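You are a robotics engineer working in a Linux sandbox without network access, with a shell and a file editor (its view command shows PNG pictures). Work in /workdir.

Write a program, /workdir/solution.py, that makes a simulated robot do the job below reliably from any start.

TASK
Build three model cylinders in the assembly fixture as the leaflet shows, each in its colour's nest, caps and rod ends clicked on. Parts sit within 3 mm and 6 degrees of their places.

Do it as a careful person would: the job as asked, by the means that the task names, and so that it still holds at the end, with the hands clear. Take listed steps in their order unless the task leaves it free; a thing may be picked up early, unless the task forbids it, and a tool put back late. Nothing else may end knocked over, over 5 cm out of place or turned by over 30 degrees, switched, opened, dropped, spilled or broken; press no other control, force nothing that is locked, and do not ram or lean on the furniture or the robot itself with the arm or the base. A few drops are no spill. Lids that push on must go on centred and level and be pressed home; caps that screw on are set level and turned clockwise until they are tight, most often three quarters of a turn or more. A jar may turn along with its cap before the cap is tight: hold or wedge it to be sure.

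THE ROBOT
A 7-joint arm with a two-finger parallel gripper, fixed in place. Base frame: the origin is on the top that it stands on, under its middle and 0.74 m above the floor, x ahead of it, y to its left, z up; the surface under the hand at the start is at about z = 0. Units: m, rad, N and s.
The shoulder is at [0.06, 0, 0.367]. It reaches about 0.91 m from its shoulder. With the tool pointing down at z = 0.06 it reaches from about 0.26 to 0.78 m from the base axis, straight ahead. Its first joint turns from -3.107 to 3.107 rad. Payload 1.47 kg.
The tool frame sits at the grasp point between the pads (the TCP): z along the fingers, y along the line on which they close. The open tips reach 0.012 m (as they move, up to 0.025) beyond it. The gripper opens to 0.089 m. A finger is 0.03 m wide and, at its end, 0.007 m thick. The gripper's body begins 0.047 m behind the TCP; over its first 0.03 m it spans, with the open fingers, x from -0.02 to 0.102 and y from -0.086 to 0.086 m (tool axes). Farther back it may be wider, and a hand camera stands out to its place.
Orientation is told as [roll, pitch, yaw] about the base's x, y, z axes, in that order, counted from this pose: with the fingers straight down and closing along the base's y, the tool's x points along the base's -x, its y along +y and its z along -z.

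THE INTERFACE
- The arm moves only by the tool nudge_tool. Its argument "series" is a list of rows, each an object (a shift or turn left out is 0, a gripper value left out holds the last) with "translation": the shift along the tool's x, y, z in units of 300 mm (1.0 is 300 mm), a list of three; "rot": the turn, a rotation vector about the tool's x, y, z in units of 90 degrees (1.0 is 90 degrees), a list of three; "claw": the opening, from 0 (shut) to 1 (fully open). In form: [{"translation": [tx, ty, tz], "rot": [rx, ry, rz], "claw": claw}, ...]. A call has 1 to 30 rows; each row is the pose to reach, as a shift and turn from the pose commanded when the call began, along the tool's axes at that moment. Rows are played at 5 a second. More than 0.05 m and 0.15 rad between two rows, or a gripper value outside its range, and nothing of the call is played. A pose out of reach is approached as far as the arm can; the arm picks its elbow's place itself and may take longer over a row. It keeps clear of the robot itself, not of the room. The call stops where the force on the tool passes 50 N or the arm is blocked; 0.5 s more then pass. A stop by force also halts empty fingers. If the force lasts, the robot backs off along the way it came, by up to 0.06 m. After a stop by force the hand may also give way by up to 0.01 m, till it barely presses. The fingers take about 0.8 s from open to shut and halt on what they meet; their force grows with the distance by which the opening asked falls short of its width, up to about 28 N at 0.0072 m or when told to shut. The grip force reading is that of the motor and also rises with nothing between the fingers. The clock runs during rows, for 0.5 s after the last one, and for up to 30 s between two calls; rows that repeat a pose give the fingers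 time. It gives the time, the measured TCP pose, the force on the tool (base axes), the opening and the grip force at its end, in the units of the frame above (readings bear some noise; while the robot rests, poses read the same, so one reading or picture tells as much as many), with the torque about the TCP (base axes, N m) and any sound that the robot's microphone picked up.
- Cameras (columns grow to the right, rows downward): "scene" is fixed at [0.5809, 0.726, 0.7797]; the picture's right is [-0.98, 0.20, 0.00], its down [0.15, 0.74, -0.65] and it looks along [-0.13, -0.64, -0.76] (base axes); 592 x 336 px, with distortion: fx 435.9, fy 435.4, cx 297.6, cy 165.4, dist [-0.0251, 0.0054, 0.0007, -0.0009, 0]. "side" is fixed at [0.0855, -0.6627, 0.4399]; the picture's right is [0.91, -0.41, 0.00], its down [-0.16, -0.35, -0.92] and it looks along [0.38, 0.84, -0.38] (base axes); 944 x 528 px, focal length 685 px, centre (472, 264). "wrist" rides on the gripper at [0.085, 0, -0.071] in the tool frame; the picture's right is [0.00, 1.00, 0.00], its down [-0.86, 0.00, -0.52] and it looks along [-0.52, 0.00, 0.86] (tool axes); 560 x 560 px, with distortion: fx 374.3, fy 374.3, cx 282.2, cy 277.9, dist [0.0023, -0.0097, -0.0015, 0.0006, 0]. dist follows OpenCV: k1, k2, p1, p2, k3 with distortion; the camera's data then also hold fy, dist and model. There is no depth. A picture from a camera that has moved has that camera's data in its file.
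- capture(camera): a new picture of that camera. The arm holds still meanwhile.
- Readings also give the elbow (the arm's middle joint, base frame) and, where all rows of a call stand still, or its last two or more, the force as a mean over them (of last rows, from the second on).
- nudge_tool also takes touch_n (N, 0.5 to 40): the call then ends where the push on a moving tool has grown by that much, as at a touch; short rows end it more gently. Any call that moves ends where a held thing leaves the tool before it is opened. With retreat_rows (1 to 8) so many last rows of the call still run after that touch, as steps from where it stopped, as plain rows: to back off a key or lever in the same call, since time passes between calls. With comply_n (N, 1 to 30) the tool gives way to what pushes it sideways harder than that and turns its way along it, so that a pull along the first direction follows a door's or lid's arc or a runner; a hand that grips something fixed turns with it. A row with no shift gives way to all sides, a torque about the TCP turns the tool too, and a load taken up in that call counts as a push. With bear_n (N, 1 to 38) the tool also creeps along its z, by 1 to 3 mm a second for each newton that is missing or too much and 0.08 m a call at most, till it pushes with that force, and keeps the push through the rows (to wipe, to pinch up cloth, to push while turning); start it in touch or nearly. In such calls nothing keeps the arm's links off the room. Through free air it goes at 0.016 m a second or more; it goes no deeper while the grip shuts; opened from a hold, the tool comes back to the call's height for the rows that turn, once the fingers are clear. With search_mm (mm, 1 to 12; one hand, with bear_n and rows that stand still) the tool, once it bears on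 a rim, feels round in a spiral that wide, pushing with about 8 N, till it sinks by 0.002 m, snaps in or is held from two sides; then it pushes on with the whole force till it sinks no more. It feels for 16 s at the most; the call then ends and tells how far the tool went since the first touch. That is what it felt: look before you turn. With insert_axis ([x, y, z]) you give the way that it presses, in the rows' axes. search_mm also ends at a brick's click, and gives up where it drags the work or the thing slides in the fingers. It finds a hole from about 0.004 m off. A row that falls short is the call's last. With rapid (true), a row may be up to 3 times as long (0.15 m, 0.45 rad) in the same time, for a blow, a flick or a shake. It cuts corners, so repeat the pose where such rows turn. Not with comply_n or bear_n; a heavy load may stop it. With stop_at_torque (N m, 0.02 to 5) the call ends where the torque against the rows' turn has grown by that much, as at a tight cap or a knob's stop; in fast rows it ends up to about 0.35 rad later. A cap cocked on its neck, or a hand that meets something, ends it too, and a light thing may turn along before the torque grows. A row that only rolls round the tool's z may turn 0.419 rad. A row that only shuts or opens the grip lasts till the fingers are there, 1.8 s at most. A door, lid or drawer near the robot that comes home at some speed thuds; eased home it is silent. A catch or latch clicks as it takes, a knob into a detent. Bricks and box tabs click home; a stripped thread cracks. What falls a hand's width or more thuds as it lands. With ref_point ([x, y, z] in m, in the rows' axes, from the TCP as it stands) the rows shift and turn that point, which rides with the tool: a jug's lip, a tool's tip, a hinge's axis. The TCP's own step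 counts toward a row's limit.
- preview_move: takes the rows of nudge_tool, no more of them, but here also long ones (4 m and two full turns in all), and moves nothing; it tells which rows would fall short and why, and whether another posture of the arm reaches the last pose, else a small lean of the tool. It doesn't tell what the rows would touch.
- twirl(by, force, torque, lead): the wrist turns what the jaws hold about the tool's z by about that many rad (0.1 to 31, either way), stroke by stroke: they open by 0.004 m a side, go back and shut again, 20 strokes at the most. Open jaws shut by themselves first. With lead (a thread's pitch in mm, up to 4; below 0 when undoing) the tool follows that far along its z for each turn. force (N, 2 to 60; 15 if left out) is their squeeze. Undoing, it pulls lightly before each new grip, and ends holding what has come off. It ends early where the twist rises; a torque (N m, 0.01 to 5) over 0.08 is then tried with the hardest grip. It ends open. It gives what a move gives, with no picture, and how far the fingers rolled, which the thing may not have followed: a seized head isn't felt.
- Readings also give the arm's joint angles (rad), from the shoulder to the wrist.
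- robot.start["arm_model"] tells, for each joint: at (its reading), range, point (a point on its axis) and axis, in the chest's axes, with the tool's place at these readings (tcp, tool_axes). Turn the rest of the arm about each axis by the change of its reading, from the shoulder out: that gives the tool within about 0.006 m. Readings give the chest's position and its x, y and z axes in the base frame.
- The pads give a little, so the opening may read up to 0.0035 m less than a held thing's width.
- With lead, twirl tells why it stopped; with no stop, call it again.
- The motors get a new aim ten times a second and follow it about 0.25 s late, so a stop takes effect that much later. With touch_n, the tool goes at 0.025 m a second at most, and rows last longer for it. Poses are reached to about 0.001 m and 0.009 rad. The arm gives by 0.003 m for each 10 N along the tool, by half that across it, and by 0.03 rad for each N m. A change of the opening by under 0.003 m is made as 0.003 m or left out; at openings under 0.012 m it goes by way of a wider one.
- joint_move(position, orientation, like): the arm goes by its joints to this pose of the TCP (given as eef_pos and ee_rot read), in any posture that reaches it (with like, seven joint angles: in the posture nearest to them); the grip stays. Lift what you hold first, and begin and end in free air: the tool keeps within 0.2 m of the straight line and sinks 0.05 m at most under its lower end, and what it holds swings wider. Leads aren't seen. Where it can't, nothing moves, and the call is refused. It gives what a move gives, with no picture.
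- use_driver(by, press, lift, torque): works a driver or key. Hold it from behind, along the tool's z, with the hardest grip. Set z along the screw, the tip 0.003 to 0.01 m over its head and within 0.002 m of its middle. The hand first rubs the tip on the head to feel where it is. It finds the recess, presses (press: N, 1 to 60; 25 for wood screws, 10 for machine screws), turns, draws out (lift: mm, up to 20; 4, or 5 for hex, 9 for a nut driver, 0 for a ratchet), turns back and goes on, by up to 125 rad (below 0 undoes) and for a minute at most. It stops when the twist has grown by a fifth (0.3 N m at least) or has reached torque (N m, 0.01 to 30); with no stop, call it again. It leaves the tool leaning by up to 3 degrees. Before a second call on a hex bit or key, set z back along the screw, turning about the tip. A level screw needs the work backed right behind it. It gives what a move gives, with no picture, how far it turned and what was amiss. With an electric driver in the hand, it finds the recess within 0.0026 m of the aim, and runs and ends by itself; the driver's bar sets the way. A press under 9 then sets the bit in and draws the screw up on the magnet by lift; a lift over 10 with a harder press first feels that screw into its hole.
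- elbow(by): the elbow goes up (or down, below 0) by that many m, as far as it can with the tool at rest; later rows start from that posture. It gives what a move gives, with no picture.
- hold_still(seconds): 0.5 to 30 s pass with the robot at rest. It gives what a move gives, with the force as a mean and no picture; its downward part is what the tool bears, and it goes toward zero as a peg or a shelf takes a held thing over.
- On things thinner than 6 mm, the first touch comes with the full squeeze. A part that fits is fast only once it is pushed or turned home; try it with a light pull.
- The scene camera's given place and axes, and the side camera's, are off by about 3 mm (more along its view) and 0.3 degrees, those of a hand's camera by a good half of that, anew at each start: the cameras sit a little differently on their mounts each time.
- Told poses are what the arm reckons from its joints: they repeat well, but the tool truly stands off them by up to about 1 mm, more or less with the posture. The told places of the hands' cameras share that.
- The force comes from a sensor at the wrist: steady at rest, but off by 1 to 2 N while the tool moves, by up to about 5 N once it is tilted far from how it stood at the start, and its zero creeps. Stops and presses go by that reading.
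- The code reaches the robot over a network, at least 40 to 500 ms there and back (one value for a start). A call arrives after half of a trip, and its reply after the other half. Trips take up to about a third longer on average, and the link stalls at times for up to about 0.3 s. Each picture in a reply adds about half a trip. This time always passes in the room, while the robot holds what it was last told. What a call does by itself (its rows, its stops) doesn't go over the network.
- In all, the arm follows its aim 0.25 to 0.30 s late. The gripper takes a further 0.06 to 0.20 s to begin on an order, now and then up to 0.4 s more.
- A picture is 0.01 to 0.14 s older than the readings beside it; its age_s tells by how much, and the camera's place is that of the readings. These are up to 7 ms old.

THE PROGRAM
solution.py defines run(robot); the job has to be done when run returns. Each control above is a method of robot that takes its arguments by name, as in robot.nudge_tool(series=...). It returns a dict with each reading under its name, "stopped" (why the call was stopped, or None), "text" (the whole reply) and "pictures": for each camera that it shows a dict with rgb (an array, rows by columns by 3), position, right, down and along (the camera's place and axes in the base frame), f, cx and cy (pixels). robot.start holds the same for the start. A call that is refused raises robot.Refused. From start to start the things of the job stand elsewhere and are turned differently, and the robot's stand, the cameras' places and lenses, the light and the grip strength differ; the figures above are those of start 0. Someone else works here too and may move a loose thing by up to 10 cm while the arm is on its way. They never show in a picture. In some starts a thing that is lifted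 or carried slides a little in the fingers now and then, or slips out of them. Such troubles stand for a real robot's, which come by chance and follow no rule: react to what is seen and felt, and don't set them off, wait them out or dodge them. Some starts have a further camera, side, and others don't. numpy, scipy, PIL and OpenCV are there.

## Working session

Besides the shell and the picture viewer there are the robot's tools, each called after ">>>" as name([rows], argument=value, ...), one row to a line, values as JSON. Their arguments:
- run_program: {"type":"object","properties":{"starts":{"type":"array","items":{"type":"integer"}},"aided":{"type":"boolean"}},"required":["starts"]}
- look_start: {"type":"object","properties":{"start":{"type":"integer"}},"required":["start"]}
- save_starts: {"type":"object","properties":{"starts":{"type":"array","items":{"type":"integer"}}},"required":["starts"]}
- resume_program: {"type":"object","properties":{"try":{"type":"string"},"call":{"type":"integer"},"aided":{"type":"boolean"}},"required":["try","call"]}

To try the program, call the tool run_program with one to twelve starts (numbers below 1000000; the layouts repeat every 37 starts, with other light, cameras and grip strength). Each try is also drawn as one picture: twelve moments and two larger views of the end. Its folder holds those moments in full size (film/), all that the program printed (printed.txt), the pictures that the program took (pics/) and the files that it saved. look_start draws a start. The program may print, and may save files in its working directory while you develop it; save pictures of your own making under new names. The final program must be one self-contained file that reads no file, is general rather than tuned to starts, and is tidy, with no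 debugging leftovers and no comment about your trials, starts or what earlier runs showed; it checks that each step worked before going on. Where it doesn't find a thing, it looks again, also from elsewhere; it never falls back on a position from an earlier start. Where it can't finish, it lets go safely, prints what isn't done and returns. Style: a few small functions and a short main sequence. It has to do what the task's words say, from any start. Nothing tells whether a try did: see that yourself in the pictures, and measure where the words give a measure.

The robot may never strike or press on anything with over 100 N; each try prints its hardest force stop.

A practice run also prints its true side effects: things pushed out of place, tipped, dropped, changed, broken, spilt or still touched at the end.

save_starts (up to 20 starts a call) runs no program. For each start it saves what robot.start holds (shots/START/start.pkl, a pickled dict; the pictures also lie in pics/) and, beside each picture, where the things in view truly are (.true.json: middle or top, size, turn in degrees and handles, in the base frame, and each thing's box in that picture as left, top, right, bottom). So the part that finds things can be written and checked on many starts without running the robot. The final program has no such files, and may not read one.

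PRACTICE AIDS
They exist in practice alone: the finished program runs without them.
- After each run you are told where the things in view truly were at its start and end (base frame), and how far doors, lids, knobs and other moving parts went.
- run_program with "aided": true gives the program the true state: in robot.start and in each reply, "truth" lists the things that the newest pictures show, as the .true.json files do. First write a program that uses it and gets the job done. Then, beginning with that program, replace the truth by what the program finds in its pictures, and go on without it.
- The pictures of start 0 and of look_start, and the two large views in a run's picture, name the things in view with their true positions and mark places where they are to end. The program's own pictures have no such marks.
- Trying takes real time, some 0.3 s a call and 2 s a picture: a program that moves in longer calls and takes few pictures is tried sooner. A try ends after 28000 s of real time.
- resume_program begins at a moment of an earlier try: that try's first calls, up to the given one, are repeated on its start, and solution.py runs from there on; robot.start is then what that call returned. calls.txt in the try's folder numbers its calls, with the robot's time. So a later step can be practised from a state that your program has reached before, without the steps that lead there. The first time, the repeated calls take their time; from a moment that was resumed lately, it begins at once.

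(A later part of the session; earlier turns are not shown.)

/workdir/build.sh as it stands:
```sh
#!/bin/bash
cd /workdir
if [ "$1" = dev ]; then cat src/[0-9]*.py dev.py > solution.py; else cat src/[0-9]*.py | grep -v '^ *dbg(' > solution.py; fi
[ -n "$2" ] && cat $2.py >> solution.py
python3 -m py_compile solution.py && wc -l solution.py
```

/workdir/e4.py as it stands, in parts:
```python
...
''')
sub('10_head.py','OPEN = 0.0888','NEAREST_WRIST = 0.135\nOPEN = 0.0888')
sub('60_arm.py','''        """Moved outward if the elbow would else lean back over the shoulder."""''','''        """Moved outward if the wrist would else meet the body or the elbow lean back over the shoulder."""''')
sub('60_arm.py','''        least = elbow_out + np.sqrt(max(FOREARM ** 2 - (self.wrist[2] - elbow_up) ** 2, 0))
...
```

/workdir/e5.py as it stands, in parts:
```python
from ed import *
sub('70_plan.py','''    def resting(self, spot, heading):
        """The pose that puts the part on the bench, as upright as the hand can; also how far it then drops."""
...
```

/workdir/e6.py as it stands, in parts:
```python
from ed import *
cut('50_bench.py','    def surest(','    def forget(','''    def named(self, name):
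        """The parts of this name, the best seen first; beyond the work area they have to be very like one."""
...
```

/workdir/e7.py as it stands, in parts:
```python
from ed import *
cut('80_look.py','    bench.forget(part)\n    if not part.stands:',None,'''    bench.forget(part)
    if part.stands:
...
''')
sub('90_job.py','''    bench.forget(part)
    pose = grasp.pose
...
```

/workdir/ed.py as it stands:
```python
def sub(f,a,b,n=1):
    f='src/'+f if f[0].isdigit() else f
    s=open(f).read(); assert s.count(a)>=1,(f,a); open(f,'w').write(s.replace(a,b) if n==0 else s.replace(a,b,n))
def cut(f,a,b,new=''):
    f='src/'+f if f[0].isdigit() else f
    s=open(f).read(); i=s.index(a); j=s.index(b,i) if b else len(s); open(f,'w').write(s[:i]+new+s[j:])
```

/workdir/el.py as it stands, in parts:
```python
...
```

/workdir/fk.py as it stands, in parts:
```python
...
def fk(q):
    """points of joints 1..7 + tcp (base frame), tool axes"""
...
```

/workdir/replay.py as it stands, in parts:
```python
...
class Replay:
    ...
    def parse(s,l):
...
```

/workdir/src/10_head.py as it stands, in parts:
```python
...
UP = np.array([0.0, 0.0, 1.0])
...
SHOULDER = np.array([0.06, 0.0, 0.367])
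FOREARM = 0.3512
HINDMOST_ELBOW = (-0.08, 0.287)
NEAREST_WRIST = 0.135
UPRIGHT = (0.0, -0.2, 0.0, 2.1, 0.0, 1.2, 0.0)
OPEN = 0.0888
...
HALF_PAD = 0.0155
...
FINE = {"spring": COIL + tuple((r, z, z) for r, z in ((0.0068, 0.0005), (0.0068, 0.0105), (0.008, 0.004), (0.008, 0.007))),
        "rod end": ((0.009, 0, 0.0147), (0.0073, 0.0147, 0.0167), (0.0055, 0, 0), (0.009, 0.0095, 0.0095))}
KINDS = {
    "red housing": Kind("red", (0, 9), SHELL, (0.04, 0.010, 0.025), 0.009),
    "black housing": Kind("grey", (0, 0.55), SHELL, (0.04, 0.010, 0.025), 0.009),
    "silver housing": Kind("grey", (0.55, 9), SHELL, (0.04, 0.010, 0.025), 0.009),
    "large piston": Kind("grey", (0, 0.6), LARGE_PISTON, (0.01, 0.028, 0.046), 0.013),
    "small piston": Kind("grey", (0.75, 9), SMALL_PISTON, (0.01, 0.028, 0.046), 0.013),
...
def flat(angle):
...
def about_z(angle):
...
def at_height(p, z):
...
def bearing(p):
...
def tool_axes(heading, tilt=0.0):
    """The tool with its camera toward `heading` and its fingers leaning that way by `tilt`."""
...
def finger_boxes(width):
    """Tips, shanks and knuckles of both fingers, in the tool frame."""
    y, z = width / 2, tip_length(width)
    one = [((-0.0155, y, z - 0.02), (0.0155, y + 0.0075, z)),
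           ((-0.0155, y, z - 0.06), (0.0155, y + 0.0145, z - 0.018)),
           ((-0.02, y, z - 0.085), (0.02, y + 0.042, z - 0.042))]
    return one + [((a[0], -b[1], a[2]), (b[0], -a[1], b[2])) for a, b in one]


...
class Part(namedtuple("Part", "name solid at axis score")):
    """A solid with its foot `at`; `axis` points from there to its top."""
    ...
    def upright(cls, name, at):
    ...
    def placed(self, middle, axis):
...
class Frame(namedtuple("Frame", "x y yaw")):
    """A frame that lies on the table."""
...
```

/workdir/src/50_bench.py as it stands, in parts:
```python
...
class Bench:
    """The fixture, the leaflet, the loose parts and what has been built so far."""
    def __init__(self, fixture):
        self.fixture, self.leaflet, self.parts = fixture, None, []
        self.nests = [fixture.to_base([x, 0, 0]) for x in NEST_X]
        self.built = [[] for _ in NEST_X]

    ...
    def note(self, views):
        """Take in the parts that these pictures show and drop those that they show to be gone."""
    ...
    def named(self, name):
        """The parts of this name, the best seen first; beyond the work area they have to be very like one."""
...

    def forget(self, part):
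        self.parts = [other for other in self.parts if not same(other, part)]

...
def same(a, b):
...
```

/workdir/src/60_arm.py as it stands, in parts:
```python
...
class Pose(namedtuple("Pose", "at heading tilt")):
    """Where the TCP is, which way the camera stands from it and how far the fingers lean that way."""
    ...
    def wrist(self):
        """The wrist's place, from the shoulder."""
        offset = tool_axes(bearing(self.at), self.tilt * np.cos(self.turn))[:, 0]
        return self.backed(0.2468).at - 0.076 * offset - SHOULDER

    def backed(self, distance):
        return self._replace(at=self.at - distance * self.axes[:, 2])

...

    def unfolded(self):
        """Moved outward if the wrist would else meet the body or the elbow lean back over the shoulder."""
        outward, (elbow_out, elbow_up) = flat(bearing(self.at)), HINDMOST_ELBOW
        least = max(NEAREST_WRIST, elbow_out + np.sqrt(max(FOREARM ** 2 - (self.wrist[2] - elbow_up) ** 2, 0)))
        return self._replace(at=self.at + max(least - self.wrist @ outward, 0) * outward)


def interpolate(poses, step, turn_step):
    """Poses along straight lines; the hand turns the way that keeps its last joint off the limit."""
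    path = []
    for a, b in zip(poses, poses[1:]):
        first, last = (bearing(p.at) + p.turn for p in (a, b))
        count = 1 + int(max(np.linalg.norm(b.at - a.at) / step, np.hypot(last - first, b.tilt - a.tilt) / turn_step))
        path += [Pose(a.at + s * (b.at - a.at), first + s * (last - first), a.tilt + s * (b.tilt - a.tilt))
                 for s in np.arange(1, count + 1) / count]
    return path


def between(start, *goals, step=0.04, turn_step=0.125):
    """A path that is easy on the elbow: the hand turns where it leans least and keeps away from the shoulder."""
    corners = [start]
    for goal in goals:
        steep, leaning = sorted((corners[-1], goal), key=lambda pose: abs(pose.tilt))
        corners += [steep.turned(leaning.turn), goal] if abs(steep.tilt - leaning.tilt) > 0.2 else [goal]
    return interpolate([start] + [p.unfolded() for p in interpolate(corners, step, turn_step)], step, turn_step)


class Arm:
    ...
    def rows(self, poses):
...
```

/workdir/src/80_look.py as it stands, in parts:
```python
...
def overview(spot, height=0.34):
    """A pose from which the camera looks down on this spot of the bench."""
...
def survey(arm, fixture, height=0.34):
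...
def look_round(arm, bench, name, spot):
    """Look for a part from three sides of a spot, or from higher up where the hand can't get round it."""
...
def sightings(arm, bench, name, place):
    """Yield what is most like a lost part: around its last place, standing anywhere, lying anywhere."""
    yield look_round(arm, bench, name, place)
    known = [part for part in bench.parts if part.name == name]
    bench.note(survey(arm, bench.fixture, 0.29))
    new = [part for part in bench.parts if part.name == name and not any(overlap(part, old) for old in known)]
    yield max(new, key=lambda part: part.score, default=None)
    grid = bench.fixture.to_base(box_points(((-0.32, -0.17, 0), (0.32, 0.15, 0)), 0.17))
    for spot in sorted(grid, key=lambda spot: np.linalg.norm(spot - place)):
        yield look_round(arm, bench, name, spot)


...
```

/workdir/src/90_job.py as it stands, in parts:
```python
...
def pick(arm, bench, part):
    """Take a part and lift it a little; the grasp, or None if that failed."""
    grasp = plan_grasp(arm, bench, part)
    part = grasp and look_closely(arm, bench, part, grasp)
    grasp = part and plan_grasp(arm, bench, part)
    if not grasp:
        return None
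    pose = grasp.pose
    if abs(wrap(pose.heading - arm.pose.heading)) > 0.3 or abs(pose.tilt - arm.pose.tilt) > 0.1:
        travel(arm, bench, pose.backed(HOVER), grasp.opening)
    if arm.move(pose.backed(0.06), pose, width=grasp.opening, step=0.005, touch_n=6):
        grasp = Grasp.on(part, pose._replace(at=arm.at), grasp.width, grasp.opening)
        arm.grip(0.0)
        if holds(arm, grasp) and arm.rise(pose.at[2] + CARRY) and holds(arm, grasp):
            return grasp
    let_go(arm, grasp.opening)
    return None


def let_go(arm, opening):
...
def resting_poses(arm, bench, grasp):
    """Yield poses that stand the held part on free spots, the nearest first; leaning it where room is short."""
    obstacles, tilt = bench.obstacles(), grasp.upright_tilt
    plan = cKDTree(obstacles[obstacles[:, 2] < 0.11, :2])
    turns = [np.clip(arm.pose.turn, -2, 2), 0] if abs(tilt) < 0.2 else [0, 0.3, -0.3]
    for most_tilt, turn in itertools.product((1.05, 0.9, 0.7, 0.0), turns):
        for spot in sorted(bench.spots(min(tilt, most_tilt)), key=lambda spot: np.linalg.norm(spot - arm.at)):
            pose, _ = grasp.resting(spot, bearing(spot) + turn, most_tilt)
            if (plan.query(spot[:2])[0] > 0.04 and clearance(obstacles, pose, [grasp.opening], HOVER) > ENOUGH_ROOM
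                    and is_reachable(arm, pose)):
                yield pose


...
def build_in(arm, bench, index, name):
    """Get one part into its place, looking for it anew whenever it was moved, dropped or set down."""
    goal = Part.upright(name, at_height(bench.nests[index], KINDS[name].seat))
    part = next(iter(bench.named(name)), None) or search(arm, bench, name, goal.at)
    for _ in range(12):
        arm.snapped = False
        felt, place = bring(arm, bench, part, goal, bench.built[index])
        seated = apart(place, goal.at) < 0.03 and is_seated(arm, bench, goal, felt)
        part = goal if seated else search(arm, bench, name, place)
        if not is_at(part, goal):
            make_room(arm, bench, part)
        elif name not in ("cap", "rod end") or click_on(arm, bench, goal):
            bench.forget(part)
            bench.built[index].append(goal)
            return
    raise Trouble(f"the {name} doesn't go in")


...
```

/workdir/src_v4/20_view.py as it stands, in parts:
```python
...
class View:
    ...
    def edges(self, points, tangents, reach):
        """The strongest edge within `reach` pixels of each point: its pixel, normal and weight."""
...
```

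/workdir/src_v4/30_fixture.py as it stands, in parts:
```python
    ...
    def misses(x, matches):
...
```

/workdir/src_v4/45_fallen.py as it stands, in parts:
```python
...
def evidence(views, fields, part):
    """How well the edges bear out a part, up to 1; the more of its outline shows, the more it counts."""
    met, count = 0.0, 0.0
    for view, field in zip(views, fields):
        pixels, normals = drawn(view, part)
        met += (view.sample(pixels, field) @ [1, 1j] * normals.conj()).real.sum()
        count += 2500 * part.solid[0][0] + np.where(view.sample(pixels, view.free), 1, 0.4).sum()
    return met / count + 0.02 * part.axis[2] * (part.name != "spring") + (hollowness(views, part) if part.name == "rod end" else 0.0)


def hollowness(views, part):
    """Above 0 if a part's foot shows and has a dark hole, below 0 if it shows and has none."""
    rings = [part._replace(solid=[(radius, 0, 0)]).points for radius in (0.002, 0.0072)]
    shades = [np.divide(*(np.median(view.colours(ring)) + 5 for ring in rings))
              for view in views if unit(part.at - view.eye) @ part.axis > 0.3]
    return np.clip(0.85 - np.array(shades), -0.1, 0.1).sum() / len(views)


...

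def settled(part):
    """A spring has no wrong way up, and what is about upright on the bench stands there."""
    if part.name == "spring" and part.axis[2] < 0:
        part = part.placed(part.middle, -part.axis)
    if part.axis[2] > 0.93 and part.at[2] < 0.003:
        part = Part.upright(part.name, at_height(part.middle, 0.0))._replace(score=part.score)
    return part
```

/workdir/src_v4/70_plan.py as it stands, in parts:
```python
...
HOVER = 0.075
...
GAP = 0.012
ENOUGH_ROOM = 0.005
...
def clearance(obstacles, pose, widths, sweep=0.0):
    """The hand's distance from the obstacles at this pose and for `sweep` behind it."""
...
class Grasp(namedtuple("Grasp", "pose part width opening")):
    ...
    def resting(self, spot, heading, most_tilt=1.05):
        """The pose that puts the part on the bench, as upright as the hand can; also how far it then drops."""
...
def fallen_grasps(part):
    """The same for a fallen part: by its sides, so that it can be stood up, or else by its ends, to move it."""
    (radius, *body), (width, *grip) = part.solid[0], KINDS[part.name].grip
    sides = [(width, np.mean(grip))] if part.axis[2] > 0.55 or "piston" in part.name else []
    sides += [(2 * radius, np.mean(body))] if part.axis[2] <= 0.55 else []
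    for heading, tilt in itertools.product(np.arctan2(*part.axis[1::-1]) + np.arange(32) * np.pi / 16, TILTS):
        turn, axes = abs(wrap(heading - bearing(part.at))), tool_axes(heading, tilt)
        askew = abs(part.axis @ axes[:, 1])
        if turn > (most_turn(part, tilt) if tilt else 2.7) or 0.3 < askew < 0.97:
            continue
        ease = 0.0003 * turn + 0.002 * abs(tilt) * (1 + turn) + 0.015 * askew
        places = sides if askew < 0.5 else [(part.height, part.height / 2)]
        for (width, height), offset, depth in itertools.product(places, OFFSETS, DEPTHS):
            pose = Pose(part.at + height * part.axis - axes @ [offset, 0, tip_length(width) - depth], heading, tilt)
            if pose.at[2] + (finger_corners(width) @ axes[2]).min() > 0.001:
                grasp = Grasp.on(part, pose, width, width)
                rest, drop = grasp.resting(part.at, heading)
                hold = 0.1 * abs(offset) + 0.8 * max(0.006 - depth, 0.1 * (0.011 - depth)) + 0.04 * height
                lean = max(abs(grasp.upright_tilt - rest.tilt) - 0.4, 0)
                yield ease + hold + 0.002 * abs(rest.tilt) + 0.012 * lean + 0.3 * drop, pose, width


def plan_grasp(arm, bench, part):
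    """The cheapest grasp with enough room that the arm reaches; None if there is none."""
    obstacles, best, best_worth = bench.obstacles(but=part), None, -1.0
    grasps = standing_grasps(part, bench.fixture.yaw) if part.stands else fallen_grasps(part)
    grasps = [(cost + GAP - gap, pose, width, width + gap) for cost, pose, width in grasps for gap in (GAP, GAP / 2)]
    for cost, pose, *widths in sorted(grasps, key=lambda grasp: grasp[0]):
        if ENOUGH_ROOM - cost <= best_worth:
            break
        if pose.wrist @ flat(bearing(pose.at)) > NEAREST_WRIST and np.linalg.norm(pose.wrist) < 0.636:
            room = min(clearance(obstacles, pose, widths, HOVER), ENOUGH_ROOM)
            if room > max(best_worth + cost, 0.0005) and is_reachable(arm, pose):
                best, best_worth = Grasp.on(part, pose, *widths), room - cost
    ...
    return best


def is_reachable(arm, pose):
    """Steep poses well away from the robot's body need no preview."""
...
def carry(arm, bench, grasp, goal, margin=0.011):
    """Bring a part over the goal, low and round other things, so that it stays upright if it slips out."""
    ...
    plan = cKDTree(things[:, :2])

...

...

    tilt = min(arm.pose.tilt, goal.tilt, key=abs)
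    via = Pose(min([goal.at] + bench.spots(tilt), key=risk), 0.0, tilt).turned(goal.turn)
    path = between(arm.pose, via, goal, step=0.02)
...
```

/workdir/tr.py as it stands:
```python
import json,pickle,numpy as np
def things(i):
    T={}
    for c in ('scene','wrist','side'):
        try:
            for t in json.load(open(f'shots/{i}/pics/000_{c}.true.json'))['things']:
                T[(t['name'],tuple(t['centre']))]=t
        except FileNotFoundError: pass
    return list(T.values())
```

```bash
cd /workdir && python3 - <<'E'
from ed import *
cut('10_head.py','    one = [((-0.0155','    return one +','''    one = [((-HALF_PAD, y, z - 0.02), (HALF_PAD, y + 0.0078, z)),
           ((-HALF_PAD, y, z - 0.02), (HALF_PAD, y + 0.011, z - 0.006)),
           ((-HALF_PAD, y, z - 0.06), (HALF_PAD, y + 0.0145, z - 0.013)),
           ((-0.02, y, z - 0.085), (0.02, y + 0.038, z - 0.042)),
           ((-0.02, y, z - 0.1), (0.02, 0.053 + 0.78 * y, z - 0.06))]
''')
# which way up
cut('45_fallen.py','    return met / count + 0.02','def hollowness','''    return met / count + uprightness(views, part)


def uprightness(views, part):
    """What speaks for a part being this way up, besides its edges. A cap has more of them upside down."""
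    odds = {"spring": 0.0, "cap": -0.03}.get(part.name, 0.02) * part.axis[2]
    return odds + (hollowness(views, part) if part.name == "rod end" else 0.0)


''')
cut('45_fallen.py','def settled','','''def settled(part):
    """A spring has no wrong way up, and what is about on its end on the bench stands there."""
    if part.name == "spring" and part.axis[2] < 0:
        part = part.placed(part.middle, -part.axis)
    if part.axis[2] > 0.93 and part.at[2] < 0.003:
        return Part.upright(part.name, at_height(part.middle, 0.0))._replace(score=part.score)
    if part.axis[2] < -0.97 and part.at[2] < part.height + 0.003:
        return part._replace(at=at_height(part.middle, part.height), axis=-UP)
    return part
''')
cut('80_look.py','    known = [part for part in bench.parts','    grid = bench.fixture','''    known = bench.named(name)
    bench.note(survey(arm, bench.fixture, 0.29))
    for part in bench.named(name):
        if not any(same(part, old) for old in known):
            bench.forget(part)
            yield look_round(arm, bench, name, part.at)
''')
# flipping
sub('70_plan.py','''    sides += [(2 * radius, np.mean(body))] if part.axis[2] <= 0.55 else []
''','''    sides += [(2 * radius, np.mean(body) + np.ptp(body) / 4 * min(part.axis[2], 0))] if part.axis[2] <= 0.55 else []
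''')
cut('70_plan.py','                lean = max(abs(grasp','def plan_grasp','''                lean = np.interp(abs(grasp.upright_tilt - rest.tilt), [0.4, 1.5, 3.2], [0, 0.013, 0.08])
                yield ease + hold + lean + 0.002 * abs(rest.tilt) + 0.3 * drop, pose, width


''')
# missed headings
sub('70_plan.py','''    grasps = [(cost + GAP - gap, pose, width, width + gap) for cost, pose, width in grasps for gap in (GAP, GAP / 2)]
''','''    grasps = [(cost + GAP - gap + 0.004 * bench.misses(pose.heading), pose, width, width + gap)
              for cost, pose, width in grasps for gap in (GAP, GAP / 2)]
''')
sub('50_bench.py','''        self.fixture, self.leaflet, self.parts = fixture, None, []
''','''        self.fixture, self.leaflet, self.parts, self.missed = fixture, None, [], []
''')
sub('50_bench.py','''    def forget(self''','''    def misses(self, heading):
        """How often the fingers, closing about this way, have been blocked at the part now in work."""
        return sum(abs(np.sin(heading - missed)) < 0.4 for missed in self.missed)

    def forget(self''')
sub('90_job.py','''            return grasp
    let_go(arm, grasp.opening)
''','''            return grasp
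    else:
        bench.missed.append(pose.heading)
    let_go(arm, grasp.opening)
''')
sub('90_job.py','''    part = next(iter(bench.named(name)), None) or search''','''    bench.missed.clear()
    part = next(iter(bench.named(name)), None) or search''')
E
cat t35.py; cat > t45.py <<'E'
from off import *
import time
class A:
    pose=Pose(np.array([0.4,0,0.13]),0.0,0.0)
    def reaches(s,*p): return True
b=Bench(Frame(0.5,0.4,0.0)); b.leaflet=Frame(0.5,0.7,0)
for name in ('cap','red housing','rod end'):
    o=''; t=time.time()
    for x in (0.25,0.35,0.45,0.55,0.62,0.68,0.74,0.8):
        p=Part(name,FINE.get(name,KINDS[name].solid),np.zeros(3),-UP,0.5); p=p._replace(at=np.array([x,0.01,p.height]))
        g=plan_grasp(A(),b,p)
        o+=' | %.2f %.1f>%.2f'%(g.pose.tilt,g.pose.turn,g.resting(p.at,0)[0].tilt) if g else ' | --'
    print(name,o,round((time.time()-t)/8,1))
E
OMP_NUM_THREADS=1 python3 t45.py
```

```text
"""planner on random lying parts"""
from off import *
import time,sys
class A:
    pose=Pose(np.array([.45,.1,.13]),0.,0.); at=pose.at; width=.05
    def reaches(s,*p): return True
    def rise(s,z): return True
    def glide(s,*p,**k): s.path=between(s.pose,*p); return True
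R='runs/030_start16'; fr,mount=cal(R); C=calls(R); V=[view(R,k) for k in [k for k in C if 'survey' in C[k][0]][:8]]
B=Bench(fr); B.leaflet=fit_leaflet(V,fr); B.note(V); rng=np.random.default_rng(0)
for name in ['large piston','small piston','spring','cap','rod end','red housing']*3:
    a=rng.uniform(0,6.28); el={'large piston':-.25,'small piston':-.16,'cap':-1.57}.get(name,0.)
    p=Part.upright(name,[0,0,0]).placed(fr.to_base([rng.uniform(-.15,.15),rng.choice([-.075,.065]),0]),flat(a)*np.cos(el)+UP*np.sin(el)); p=p._replace(at=p.at-UP*p.points[:,2].min())
    arm=A(); t=time.time(); g=plan_grasp(arm,B,p); t1=time.time()-t
    if not g: print(name,'none',round(t1,1)); continue
    arm.pose=g.pose.raised(g.pose.at[2]+.027); arm.at=arm.pose.at; arm.width=g.width
    r=next(resting_poses(arm,B,g),None)
    if not r: print(name,"NO REST",g.upright_tilt,g.width,g.resting(np.array([.5,0,0]),0),clearance(np.zeros((0,3)),g.resting(np.array([.5,0,0]),0)[0],[g.opening]),len(B.spots(g.upright_tilt))); continue
    carry(arm,B,g,r,.02)
    print(name,'w',g.width,'open',round(g.opening,3),'tilt',g.pose.tilt,'turn %.2f upright %.2f'%(g.pose.turn,g.upright_tilt),'rest turn %.1f span %.2f z %.3f tilt %.2f'%(r.turn,span(r.at),r.at[2],r.tilt),'drop %.4f'%g.resting(r.at,0,r.tilt)[1],len(arm.path),round(t1,1),round(time.time()-t,1))
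cap  | -0.60 -0.1>1.05 | -0.60 -0.0>1.05 | -0.60 -0.0>1.05 | -0.60 -0.0>1.05 | -0.60 -0.4>1.05 | -0.60 1.2>1.05 | 0.65 -0.0>-0.60 | 0.65 -0.0>-0.60 0.7
red housing  | -0.60 -0.1>1.05 | -0.60 -0.0>1.05 | -0.60 -0.0>1.05 | -0.60 -0.0>1.05 | -0.60 0.6>1.05 | -0.60 1.1>1.05 | 0.85 -0.0>-0.60 | 0.85 -0.0>-0.60 1.9
rod end  | -0.60 -0.1>1.05 | -0.60 -0.0>1.05 | -0.60 -0.0>1.05 | -0.60 -0.0>1.05 | -0.60 0.6>1.05 | -0.60 1.2>1.05 | 0.85 -0.0>-0.60 | 0.85 -0.0>-0.60 1.8
```

```bash
cd /workdir && cat resume.py; OMP_NUM_THREADS=1 python3 t35.py | cut -c1-170; OMP_NUM_THREADS=1 python3 t40.py | tail -18 | grep -- "--"
```

```text
"""python3 resume.py RUN CALL 'python body' : dev build whose run() restores bench state of RUN at CALL"""
import sys,re,json,subprocess
r,n,body=sys.argv[1],int(sys.argv[2]),sys.argv[3]
subprocess.run(['./build.sh','dev'])
from off import *
R='runs/'+r; fr,mount=cal(R); C=calls(R); ks=[k for k in C if 'survey<run' in C[k][0] or 'survey' in C[k][0]][:8]
V=[view(R,k) for k in ks]; B=Bench(fr); B.leaflet=fit_leaflet(V,fr); B.note(V)
open('solution.py','a').write(f'''
def _run(robot):
    arm=Arm(robot); arm.mount=np.array({mount.tolist()}); bench=Bench(Frame(*{list(map(float,fr))})); bench.leaflet=Frame(*{list(map(float,B.leaflet))})
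    dbg("CAL", {list(map(float,fr))}, {mount.tolist()}, 1)
    colours=["red","black","silver"]
    bench.parts=[Part.upright(n,a)._replace(score=s) for n,a,s in {[(p.name,p.at.tolist(),float(p.score)) for p in B.parts]}]
    def done(k):
        for i,nm in leaflet_steps(colours)[:k]: bench.built[i].append(Part.upright(nm,at_height(bench.nests[i],KINDS[nm].seat)))
        gone=[nm for _,nm in leaflet_steps(colours)[:k]]
        bench.parts=[p for p in bench.parts if gone.count(p.name)<[nm for _,nm in leaflet_steps(colours)].count(p.name)]
'''+''.join('    '+l+'\n' for l in body.split('\n')))
large piston w 0.01 open 0.022 tilt 0 turn -2.56 upright 1.83 rest turn 0.0 span 0.58 z 0.039 tilt 1.05 drop 0.0000 32 3.1 3.9
small piston w 0.0242 open 0.036 tilt 0.25 turn -0.04 upright 1.98 rest turn 0.3 span 0.47 z 0.027 tilt 1.05 drop 0.0143 15 8.0 9.6
spring w 0.016 open 0.028 tilt 0 turn -0.66 upright 1.57 rest turn 0.0 span 0.58 z 0.027 tilt 1.05 drop 0.0000 25 0.3 1.4
cap w 0.04 open 0.052 tilt -0.6 turn 1.08 upright 2.54 rest turn 0.3 span 0.51 z 0.026 tilt 1.05 drop 0.0043 22 0.8 2.3
rod end w 0.018 open 0.03 tilt 0 turn -1.66 upright 1.57 rest turn 0.0 span 0.57 z 0.027 tilt 1.05 drop 0.0011 24 0.4 1.2
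red housing w 0.0396 open 0.052 tilt -0.3 turn 0.14 upright 1.27 rest turn 0.0 span 0.57 z 0.026 tilt 1.05 drop 0.0000 27 2.7 3.8
large piston w 0.0328 open 0.039 tilt -0.3 turn 0.66 upright 1.53 rest turn 0.3 span 0.52 z 0.027 tilt 1.05 drop 0.0157 21 8.9 10.3
small piston w 0.0242 open 0.036 tilt 0 turn 1.72 upright 1.73 rest turn 0.0 span 0.57 z 0.027 tilt 1.05 drop 0.0000 34 0.4 1.7
spring w 0.016 open 0.028 tilt 0 turn -0.32 upright 1.57 rest turn 0.0 span 0.56 z 0.027 tilt 1.05 drop 0.0158 15 1.2 1.8
cap w 0.04 open 0.052 tilt -0.6 turn -0.95 upright 2.54 rest turn 0.3 span 0.51 z 0.026 tilt 1.05 drop 0.0043 25 0.7 2.4
rod end w 0.018 open 0.03 tilt 0 turn 2.69 upright 1.57 rest turn 0.0 span 0.57 z 0.027 tilt 1.05 drop 0.0153 37 1.2 2.8
red housing w 0.0396 open 0.052 tilt 0 turn -2.08 upright 1.57 rest turn 0.0 span 0.56 z 0.031 tilt 1.05 drop 0.0000 31 1.7 3.0
large piston w 0.01 open 0.022 tilt 0 turn -2.12 upright 1.82 rest turn 0.0 span 0.51 z 0.055 tilt 1.05 drop 0.0000 27 0.6 1.6
small piston w 0.0242 open 0.036 tilt 0 turn -2.20 upright 1.73 rest turn 0.3 span 0.46 z 0.027 tilt 1.05 drop 0.0071 33 0.8 2.1
spring w 0.016 open 0.028 tilt 0 turn 1.80 upright 1.57 rest turn 0.0 span 0.57 z 0.027 tilt 1.05 drop 0.0124 24 0.3 1.5
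cap w 0.04 open 0.052 tilt -0.6 turn -1.01 upright 2.54 rest turn 0.3 span 0.54 z 0.026 tilt 1.05 drop 0.0043 26 1.1 3.3
rod end w 0.015 open 0.027 tilt 0 turn -1.14 upright 0.00 rest turn -1.1 span 0.60 z 0.026 tilt 0.00 drop 0.0000 4 1.6 1.8
red housing w 0.0396 open 0.052 tilt 0 turn 1.94 upright 1.57 rest turn 0.0 span 0.57 z 0.026 tilt 1.05 drop 0.0009 33 0.8 2.3
spring        -0.005    --    --  -0.60 -0.60   --    --    --    --    --    --    --  -0.60   --    -- 
```

```bash
cd /workdir && python3 resume.py 033_start2 581 "done(9)
bench.parts=[p for p in bench.parts if not (p.name=='cap' and p.at[0]>0.3)]
bench.parts.append(Part.upright('cap',[0.53,0.277,0])._replace(score=0.8))
place=np.array([0.485,0.382,0])
for k in range(10):
    dbg('STEP',0,'cap')
    part=search(arm,bench,'cap',place)
    if part.stands: bench.forget(part); part=part.placed(part.middle,-UP)
    g=pick(arm,bench,part); place=set_down(arm,bench,g) if g else part.middle
search(arm,bench,'cap',place)
for s in leaflet_steps(colours)[9:]: build_in(arm,bench,*s)
stand_clear(arm)"
```

```text
1361 solution.py
```

>>> resume_program(try="033_start2", call=581, aided=true)

```text
start 2: the program ran to its end; ended at 2608 s after 6346 calls; force stops 0; side effects: none; picture: runs/035_start2/film.png
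truly, at the start (base frame, m): red housing middle [0.422, 0.112, 0.013], turned -62.0 degrees; large piston middle [0.676, 0.336, 0.024], turned 13.0 degrees; short spring middle [0.832, 0.06, 0.006], turned -85.0 degrees; black housing middle [0.525, 0.087, 0.013], turned -155.0 degrees; small piston middle [0.608, 0.244, 0.024], turned -140.0 degrees; short spring middle [0.32, 0.307, 0.006], turned -162.0 degrees; silver housing middle [0.69, 0.093, 0.013], turned -62.0 degrees; large piston middle [0.544, 0.016, 0.024], turned -151.0 degrees; short spring middle [0.46, 0.032, 0.006], turned 29.0 degrees; blue cap middle [0.508, 0.257, 0.006], turned 83.0 degrees; rod end middle [0.309, 0.093, 0.009], turned 2.0 degrees; blue cap middle [0.238, 0.127, 0.006], turned -26.0 degrees; rod end middle [0.251, 0.317, 0.009], turned -127.0 degrees; blue cap middle [0.381, 0.278, 0.006], turned -66.0 degrees; rod end middle [0.168, 0.066, 0.009], turned -21.0 degrees; leaflet middle [0.45, -0.136, 0.133], turned 180.0 degrees
truly, at the end (base frame, m): red housing middle [0.525, 0.176, 0.022], turned 86.0 degrees; large piston middle [0.525, 0.177, 0.037], turned 150.0 degrees; black housing middle [0.45, 0.176, 0.022], turned 8.0 degrees; small piston middle [0.449, 0.176, 0.037], turned -101.0 degrees; short spring middle [0.374, 0.176, 0.025], turned -67.0 degrees; silver housing middle [0.374, 0.177, 0.022], turned 23.0 degrees; large piston middle [0.374, 0.176, 0.037], turned 8.0 degrees; short spring middle [0.524, 0.176, 0.025], turned 90.0 degrees; blue cap middle [0.45, 0.176, 0.037], turned 144.0 degrees; rod end middle [0.525, 0.177, 0.062], turned 70.0 degrees; blue cap middle [0.525, 0.176, 0.037], turned 27.0 degrees; rod end middle [0.45, 0.176, 0.062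], turned -98.0 degrees; blue cap middle [0.374, 0.177, 0.037], turned -150.0 degrees; rod end middle [0.374, 0.176, 0.061], turned 53.0 degrees; leaflet middle [0.45, -0.136, 0.133], turned 180.0 degrees
```

```bash
cd /workdir; python3 ev2.py 035_start2 | cut -c1-200; grep preview runs/035_start2/log.txt | awk '{$1="";$3=""; print}' | cut -c1-200 | sed -E 's/[0-9.]+/N/g' | sort | uniq -c | sort -rn | head -5; grep -n -B3 -m3 "reaches<is_reachable<plan_grasp  [^e]" runs/035_start2/log.txt | grep -v '#T' | cut -c1-420; python3 ev.py 035_start2 | grep -i "none\|ODD" | cut -c1-150 | head -40
```

```text
035_start2

0 0 cap: z6/180=.60 R1.1 
69 0 cap: z20/90=.47 R1.1 
98 0 cap: z6/0=.54 R0.0 
855 0 cap: z6/0=.55 R0.0 
1617 0 cap: z6/0=.54 R0.0 
2375 0 cap: z6/0=.53 R0.0 
3136 0 cap: z6/0=.54 R0.0 
3902 0 cap: z6/0=.54 refit.44 R0.0 
4661 0 cap: z6/0=.53 R0.0 
5425 0 cap: z6/0=.54 R0.0 z6/0=.55 R-0.5 z9/0=.53 
   1667  preview_move  reaches<is_reachable<resting_poses would fall short: row N, N, N (row N: the arm is stretched; short by N m and N rad; another posture of the arm reaches the last pose)
   1662  preview_move  reaches<is_reachable<resting_poses would fall short: row N, N (row N: the arm is stretched; short by N m and N rad; another posture of the arm reaches the last pose)
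   1546  preview_move  reaches<is_reachable<resting_poses would fall short: row N, N, N, N (row N: the arm is stretched; short by N m and N rad; another posture of the arm reaches the last pose)
    658  preview_move  reaches<is_reachable<resting_poses would fall short: row N, N, N, N, N (row N: the arm is stretched; short by N m and N rad; another posture of the arm reaches the last pose)
    276  preview_move  reaches<is_reachable<resting_poses would fall short: row N (row N: the arm is stretched; short by N m and N rad; another posture of the arm reaches the last pose)
15-## SEARCH cap [0.485, 0.382, 0.0]
16-## located [([0.4847, 0.3823, 0.0055], 180, 0.6), ([0.4847, 0.3823, 0.0055], 180, 0.6), ([0.4847, 0.3823, 0.0055], 180, 0.6), ([0.4847, 0.3823, 0.0055], 180, 0.6)]
17-## sighting [0.4847, 0.3823, 0.0055] [-0.0, -0.0, -1.0] 0.5984
18:10 preview_move #3 reaches<is_reachable<plan_grasp  would fall short: row 6 (row 6: the arm is stretched; short by 0.005 m and 0.052 rad; another posture of the arm reaches the last pose)
--
28-17 capture #5 look<look_closely<pick {'camera': 'wrist'} taken
29-## refit [0.4855, 0.3824, 0.011] 0.8763
30:18 preview_move #5 reaches<is_reachable<plan_grasp  would fall short: row 1, 2, 3, 4, 5 (row 1: the arm is stretched; short by 0.015 m and 0.314 rad; another posture of the arm reaches the last pose)
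31:19 preview_move #5 reaches<is_reachable<plan_grasp  would fall short: row 1 (row 1: the arm is stretched; short by 0.01 m and 0.017 rad; another posture of the arm reaches the last pose)
   11 (([0.4875,0.3823,0.0298]),(-0.73),-0.6)-0.0182ODD[-0.0,-0.0,-1.0][0.0114,0.0,0.0217]2.54160.040.052
   21 (([0.4883,0.3819,0.0298]),(-0.93),-0.6)-0.0185ODD[-0.0,-0.0,-1.0][0.0114,-0.0,0.0217]2.54160.040.052
   81 (([0.5256,0.4237,0.0285]),(-0.27),-0.3)0.0006ODD[0.8871,0.4615,0.0064][-0.0119,-0.0,0.0135]1.26440.040.052
   87 (([0.5259,0.424,0.0285]),(-0.27),-0.3)0.0006ODD[0.8871,0.4615,0.0064][-0.0119,-0.0,0.0135]1.26440.040.052
   111 (([0.653,0.1217,0.0298]),(0.98),-0.6)-0.0186ODD[-0.0,-0.0,-1.0][0.0114,0.0,0.0217]2.54160.040.052
   118 (([0.6519,0.1189,0.0298]),(0.98),-0.6)-0.0186ODD[-0.0,-0.0,-1.0][0.0114,0.0,0.0217]2.54160.040.052
   868 (([0.6562,0.1224,0.0298]),(1.18),-0.6)-0.0188ODD[-0.0,-0.0,-1.0][0.0114,0.0,0.0217]2.54160.040.052
   881 (([0.6556,0.1197,0.0298]),(1.18),-0.6)-0.0189ODD[-0.0,-0.0,-1.0][0.0114,0.0,0.0217]2.54160.040.052
   1629 (([0.655,0.1178,0.0298]),(-0.98),-0.6)-0.0186ODD[-0.0,-0.0,-1.0][0.0114,0.0,0.0217]2.54160.040.052
   1638 (([0.6529,0.1199,0.0298]),(-1.19),-0.6)-0.0189ODD[-0.0,-0.0,-1.0][0.0114,-0.0,0.0217]2.54160.040.052
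   2387 (([0.6591,0.1223,0.0298]),(1.18),-0.6)-0.0188ODD[-0.0,-0.0,-1.0][0.0114,0.0,0.0217]2.54160.040.052
   2397 (([0.6582,0.1195,0.0298]),(1.18),-0.6)-0.0189ODD[-0.0,-0.0,-1.0][0.0114,0.0,0.0217]2.54160.040.052
   3150 (([0.6579,0.1133,0.0298]),(-1.17),-0.6)-0.0188ODD[-0.0,-0.0,-1.0][0.0114,-0.0,0.0217]2.54160.040.052
   3163 (([0.6563,0.116,0.0298]),(-1.18),-0.6)-0.0189ODD[-0.0,-0.0,-1.0][0.0114,-0.0,0.0217]2.54160.040.052
   3914 (([0.6666,0.1161,0.0298]),(-1.18),-0.6)-0.0188ODD[-0.0,-0.0,-1.0][0.0114,-0.0,0.0217]2.54160.040.052
   3923 (([0.665,0.1187,0.0298]),(-1.18),-0.6)-0.0189ODD[-0.0,-0.0,-1.0][0.0114,-0.0,0.0217]2.54160.040.052
   4673 (([0.6819,0.121,0.0293]),(-0.98),-0.45)-0.023ODD[-0.0,-0.0,-1.0][0.0099,-0.0,0.0217]2.69160.040.052
   4680 (([0.6803,0.1233,0.0293]),(-0.98),-0.45)-0.023ODD[-0.0,-0.0,-1.0][0.0099,-0.0,0.0217]2.69160.040.052
   5437 (([0.6947,0.117,0.0293]),(-1.16),-0.45)-0.0232ODD[-0.0,-0.0,-1.0][0.0099,-0.0,0.0217]2.69160.040.052
   5444 (([0.6933,0.1195,0.0293]),(-1.17),-0.45)-0.0233ODD[-0.0,-0.0,-1.0][0.0099,-0.0,0.0217]2.69160.040.052
```

```bash
cd /workdir && grep -h "resting_poses  would" runs/03[0-3]*/log.txt runs/027*/log.txt | sed -E 's/.*\(row [0-9]+: //; s/short by.*//' | sort | uniq -c; grep -h "plan_grasp  would" runs/03[0-5]*/log.txt runs/027*/log.txt | sed -E 's/.*\(row [0-9]+: //; s/short by.*//' | sort | uniq -c; python3 - <<'E'
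from ed import *
sub('10_head.py','NEAREST_WRIST = 0.135\n','NEAREST_WRIST, FARTHEST_WRIST = 0.135, 0.636\n')
cut('60_arm.py','    def unfolded(','def interpolate','''    def within_reach(self):
        """Moved outward if the wrist would meet the body or the elbow lean back, inward if it is too far."""
        (out, aside, up), (elbow_out, elbow_up) = self.wrist, HINDMOST_ELBOW
        least = max(NEAREST_WRIST, elbow_out + np.sqrt(max(FOREARM ** 2 - (up - elbow_up) ** 2, 0)))
        most = np.sqrt(FARTHEST_WRIST ** 2 - aside ** 2 - up ** 2)
        return self._replace(at=self.at + (np.clip(out, least, most) - out) * flat(bearing(self.at)))


''')
cut('60_arm.py','''        """The wrist's place, from''','    def backed','''        """How far the wrist is from the shoulder: outward, aside and up."""
        offset = tool_axes(0.0, self.tilt * np.cos(self.turn))[:, 0]
        return (self.backed(0.2468).at - SHOULDER) @ about_z(bearing(self.at)) - 0.076 * offset

    @property
    def in_range(self):
        return self.wrist[0] > NEAREST_WRIST and np.linalg.norm(self.wrist) < FARTHEST_WRIST

''')
sub('60_arm.py','p.unfolded()','p.within_reach()')
sub('70_plan.py','''        if pose.wrist @ flat(bearing(pose.at)) > NEAREST_WRIST and np.linalg.norm(pose.wrist) < 0.636:
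''','''        if pose.in_range and (pose.tilt >= 0 or pose.backed(HOVER).in_range):
''')
sub('70_plan.py','''    tilt = min(arm.pose.tilt, goal.tilt, key=abs)
''','''    tilt = np.median([arm.pose.tilt, 0.0, goal.tilt])
''')
sub('90_job.py','''            if (plan.query(spot[:2])[0] > 0.04 and clearance(obstacles, pose, [grasp.opening], HOVER) > ENOUGH_ROOM
                    and is_reachable(arm, pose)):
''','''            if plan.query(spot[:2])[0] > 0.04 and clearance(obstacles, pose, [grasp.opening], HOVER) > ENOUGH_ROOM:
''')
E
python3 - <<'E'
from off import *
from el import rows
from fk import fk
# wrist model against the joints, at stretched poses
D=[]
for r in glob.glob('runs/03[0-5]*'):
    for n,c,who,p,rot,q,e in rows(r):
        A=Rotation.from_euler('xyz',rot).as_matrix()@tool_axes(np.pi); P=Pose(p,np.arctan2(A[0,1],-A[1,1]),np.arctan2(A[2,0],-A[2,2]))
        if np.linalg.norm(P.wrist)>0.61: D.append((np.linalg.norm(P.wrist),np.linalg.norm(fk(q)[0][4]-SHOULDER),P.tilt,P.turn,q[3],who))
D.sort(key=lambda d:-d[1])
for d in D[:60:5]: print(np.round(d[:5],3),d[5])
print(np.percentile([d[1]-d[0] for d in D],[0,5,50,95,100]).round(4))
print([round(float(np.linalg.norm(overview(np.array([x,0,0]),h).wrist)),3) for x in (0.5,0.7,0.91) for h in (0.26,0.34,0.4)])
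for t in (-0.6,-0.3,0,0.3,1.05): print(t,[round(float(np.linalg.norm(Pose(np.array([0.06+s,0,z]),0,t).wrist)),3) for s in (np.interp(t,[0,0.6],[0.28,0.45]),np.interp(t,[-0.6,0],[0.52,0.66])) for z in (0.025,0.1)])
E
```

```text
     28 the arm is stretched; 
     18 the arm would meet the robot's body; 
[ 0.649  0.649 -0.537 -0.903  0.403] move<look_closely<pick
[ 0.648  0.649 -0.574 -1.07   0.433] move<travel<look_closely
[ 0.648  0.649 -0.574 -1.07   0.45 ] by_joints<travel<look_closely
[ 0.648  0.648 -0.499 -0.892  0.487] move<travel<look_closely
[ 0.645  0.645 -0.597  1.067  0.613] by_joints<travel<look_closely
[ 0.638  0.64  -0.597 -1.105  0.74 ] by_joints<look_closely<pick
[ 0.636  0.636 -0.002 -0.026  0.796] move<pick<bring
[ 0.636  0.636  0.647 -0.004  0.801] grip<pick<bring
[ 0.634  0.635 -0.002 -0.038  0.819] move<pick<bring
[ 0.634  0.635 -0.002 -0.027  0.822] move<rise<pick
[0.634 0.634 0.    0.038 0.824] grip<pick<bring
[ 0.632  0.634 -0.604  1.109  0.834] by_joints<look_closely<pick
[-0.0049 -0.0003  0.0003  0.0012  0.0018]
[0.301, 0.334, 0.369, 0.39, 0.386, 0.394, 0.497, 0.454, 0.43]
-0.6 [0.369, 0.357, 0.604, 0.597]
-0.3 [0.293, 0.28, 0.596, 0.59]
0 [0.225, 0.205, 0.592, 0.584]
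0.3 [0.254, 0.226, 0.53, 0.517]
1.05 [0.347, 0.289, 0.498, 0.459]
```

```bash
cd /workdir && python3 - <<'E'
from ed import *
sub('dev.py',"            import sys\n","            import sys\n            if s.n > 1500: raise RuntimeError('too many calls')\n")
E
python3 resume.py 033_start2 581 "done(9)
bench.parts=[p for p in bench.parts if not (p.name=='cap' and p.at[0]>0.3)]
bench.parts.append(Part.upright('cap',[0.53,0.277,0])._replace(score=0.8))
place=np.array([0.485,0.382,0])
for k in range(12):
    dbg('STEP',0,'cap')
    part=search(arm,bench,'cap',place)
    if part.stands: bench.forget(part); part=part.placed(part.middle,-UP)
    g=pick(arm,bench,part); place=set_down(arm,bench,g) if g else part.middle
search(arm,bench,'cap',place)
stand_clear(arm)"
```

```text
1366 solution.py
```

>>> resume_program(try="033_start2", call=581, aided=true)

```text
start 2: the program ran to its end; ended at 1952 s after 358 calls; force stops 0; side effects: none; picture: runs/036_start2/film.png
truly, at the start (base frame, m): red housing middle [0.422, 0.112, 0.013], turned -62.0 degrees; large piston middle [0.676, 0.336, 0.024], turned 13.0 degrees; short spring middle [0.832, 0.06, 0.006], turned -85.0 degrees; black housing middle [0.525, 0.087, 0.013], turned -155.0 degrees; small piston middle [0.608, 0.244, 0.024], turned -140.0 degrees; short spring middle [0.32, 0.307, 0.006], turned -162.0 degrees; silver housing middle [0.69, 0.093, 0.013], turned -62.0 degrees; large piston middle [0.544, 0.016, 0.024], turned -151.0 degrees; short spring middle [0.46, 0.032, 0.006], turned 29.0 degrees; blue cap middle [0.508, 0.257, 0.006], turned 83.0 degrees; rod end middle [0.309, 0.093, 0.009], turned 2.0 degrees; blue cap middle [0.238, 0.127, 0.006], turned -26.0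 degrees; rod end middle [0.251, 0.317, 0.009], turned -127.0 degrees; blue cap middle [0.381, 0.278, 0.006], turned -66.0 degrees; rod end middle [0.168, 0.066, 0.009], turned -21.0 degrees; leaflet middle [0.45, -0.136, 0.133], turned 180.0 degrees
truly, at the end (base frame, m): red housing middle [0.525, 0.177, 0.022], turned 85.0 degrees; large piston middle [0.526, 0.176, 0.037], turned 148.0 degrees; black housing middle [0.451, 0.177, 0.022], turned 7.0 degrees; small piston middle [0.451, 0.177, 0.037], turned -100.0 degrees; silver housing middle [0.376, 0.177, 0.022], turned 23.0 degrees; large piston middle [0.376, 0.177, 0.037], turned 9.0 degrees; short spring middle [0.526, 0.177, 0.025], turned 88.0 degrees; blue cap middle [0.53, 0.277, 0.006], turned 84.0 degrees; rod end middle [0.309, 0.093, 0.009], turned 2.0 degrees; blue cap middle [0.238, 0.127, 0.006], turned -26.0 degrees; rod end middle [0.251, 0.317, 0.009], turned -127.0 degrees; blue cap middle [0.732, 0.06, 0.006], turned -118.0 degrees; rod end middle [0.168, 0.066, 0.009], turned -21.0 degrees; leaflet middle [0.45, -0.136, 0.133], turned 180.0 degrees
```

```bash
cd /workdir; python3 ev2.py 036_start2 | cut -c1-200; python3 el.py 036; grep -c preview runs/036*/log.txt; grep "fall short\|leant\|REFUSED" runs/036*/log.txt | cut -c1-200 | head
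```

```text
036_start2

0 0 cap: z6/180=.60 R1.1 
29 0 cap: z20/90=.46 R1.1 
55 0 cap: z6/0=.52 R1.1 
81 0 cap: z6/0=.54 R1.1 
110 0 cap: z6/0=.54 refit.47 R1.1 
141 0 cap: z6/0=.53 R1.1 
172 0 cap: z6/0=.53 R1.1 
204 0 cap: z6/0=.53 R1.1 
229 0 cap: z6/0=.54 R1.1 
256 0 cap: z6/0=.54 R1.1 
288 0 cap: z6/0=.53 R1.1 
316 0 cap: z6/0=.53 R1.1 z6/0=.53 
036_start2 back 0.143 @30 travel<look_round | side 0.080 @162 pick<_run | miny -0.047 @119 minx 0.182 elbows 0
26
185 preview_move #33 reaches<is_reachable<plan_grasp  would fall short: row 9, 10 (row 9: joint 7 at its end (1 is at the shoulder); short by 0.018 m and 1.501 rad; another posture of the arm reaches 
269 preview_move #48 reaches<is_reachable<plan_grasp  would fall short: row 9, 10 (row 9: joint 7 at its end (1 is at the shoulder); short by 0.015 m and 1.501 rad; another posture of the arm reaches 
299 preview_move #53 reaches<is_reachable<plan_grasp  would fall short: row 9, 10 (row 9: joint 7 at its end (1 is at the shoulder); short by 0.014 m and 1.501 rad; another posture of the arm reaches 
328 preview_move #58 reaches<is_reachable<plan_grasp  would fall short: row 9, 10 (row 9: joint 7 at its end (1 is at the shoulder); short by 0.015 m and 1.501 rad; another posture of the arm reaches 
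```

```bash
cd /workdir && ./build.sh && awk 'length>118{print FILENAME":"FNR": "length": "$0}' src/*.py | grep -v "dbg(" | cut -c1-220; python3 -m pyflakes solution.py 2>&1 | head; python3 -m pycodestyle --version 2>&1 | head -1; python3 - <<'E'
import ast,re
s=open('solution.py').read(); t=ast.parse(s)
F=[n for n in ast.walk(t) if isinstance(n,ast.FunctionDef)]
print(len(F),'functions; longest',sorted([(n.end_lineno-n.lineno+1,n.name) for n in F])[-8:])
names=[n.name for n in F]+[x.id for n in t.body if isinstance(n,ast.Assign) for g in n.targets for x in ast.walk(g) if isinstance(x,ast.Name)]
print('unused',[n for n in names if len(re.findall(r'\b'+n+r'\b',s))<2])
for f in F:
    st={x.id for x in ast.walk(f) if isinstance(x,ast.Name) and isinstance(x.ctx,ast.Store)}|{a.arg for a in f.args.args}
    ld={x.id for x in ast.walk(f) if isinstance(x,ast.Name) and isinstance(x.ctx,ast.Load)}
    if st-ld-{'_'}: print(f.name,st-ld-{'_'})
    sh=st&set(names)
    if sh: print(f.name,'shadows',sh&{n.name for n in t.body if isinstance(n,ast.FunctionDef)}) if sh&{n.name for n in t.body if isinstance(n,ast.FunctionDef)} else 0
E
```

```text
1307 solution.py
src/10_head.py:50: 123: FINE = {"spring": COIL + tuple((r, z, z) for r, z in ((0.0068, 0.0005), (0.0068, 0.0105), (0.008, 0.004), (0.008, 0.007))),
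src/45_fallen.py:33: 128:     patches = view.sample(np.float32(centre + step * np.c_[cells.real, cells.imag])[:, None] + np.float32(step * window), field)
src/60_arm.py:128: 119:         return z < self.at[2] + 0.005 or self.move(self.pose.raised(z), step=0.005 if self.pose.tilt < -0.1 else 0.015)
src/70_plan.py:106: 123:     if box_distance(at_height(pose.at, 0.08), PLATE) > 0.13 and np.linalg.norm(pose.wrist) < 0.62 and abs(pose.tilt) < 0.5:
src/80_look.py:44: 120:         (0, 0.2, -1.4), (0, 0.2, 0), (0, 0.2, 1.4), (0, 0.11, 0.7), (0.08, 0.12, 0), (-0.08, 0.12, 0), (0, 0.11, -0.7))]
src/90_job.py:119: 119:         arm.move(arm.pose.raised(0.11), Pose(at_height(goal.at, 0.11), fitting_heading(bench) + turn, 0.0), width=0.05)
python3.13: No module named pyflakes
python3.13: No module named pycodestyle
143 functions; longest [(17, 'spot_fixture'), (19, 'outline'), (19, 'pick'), (20, 'fallen_grasps'), (21, 'rims'), (22, 'carry'), (22, 'fit_fixture'), (23, 'fit_leaflet')]
unused []
drawn shadows {'apart'}
edges shadows {'along'}
```

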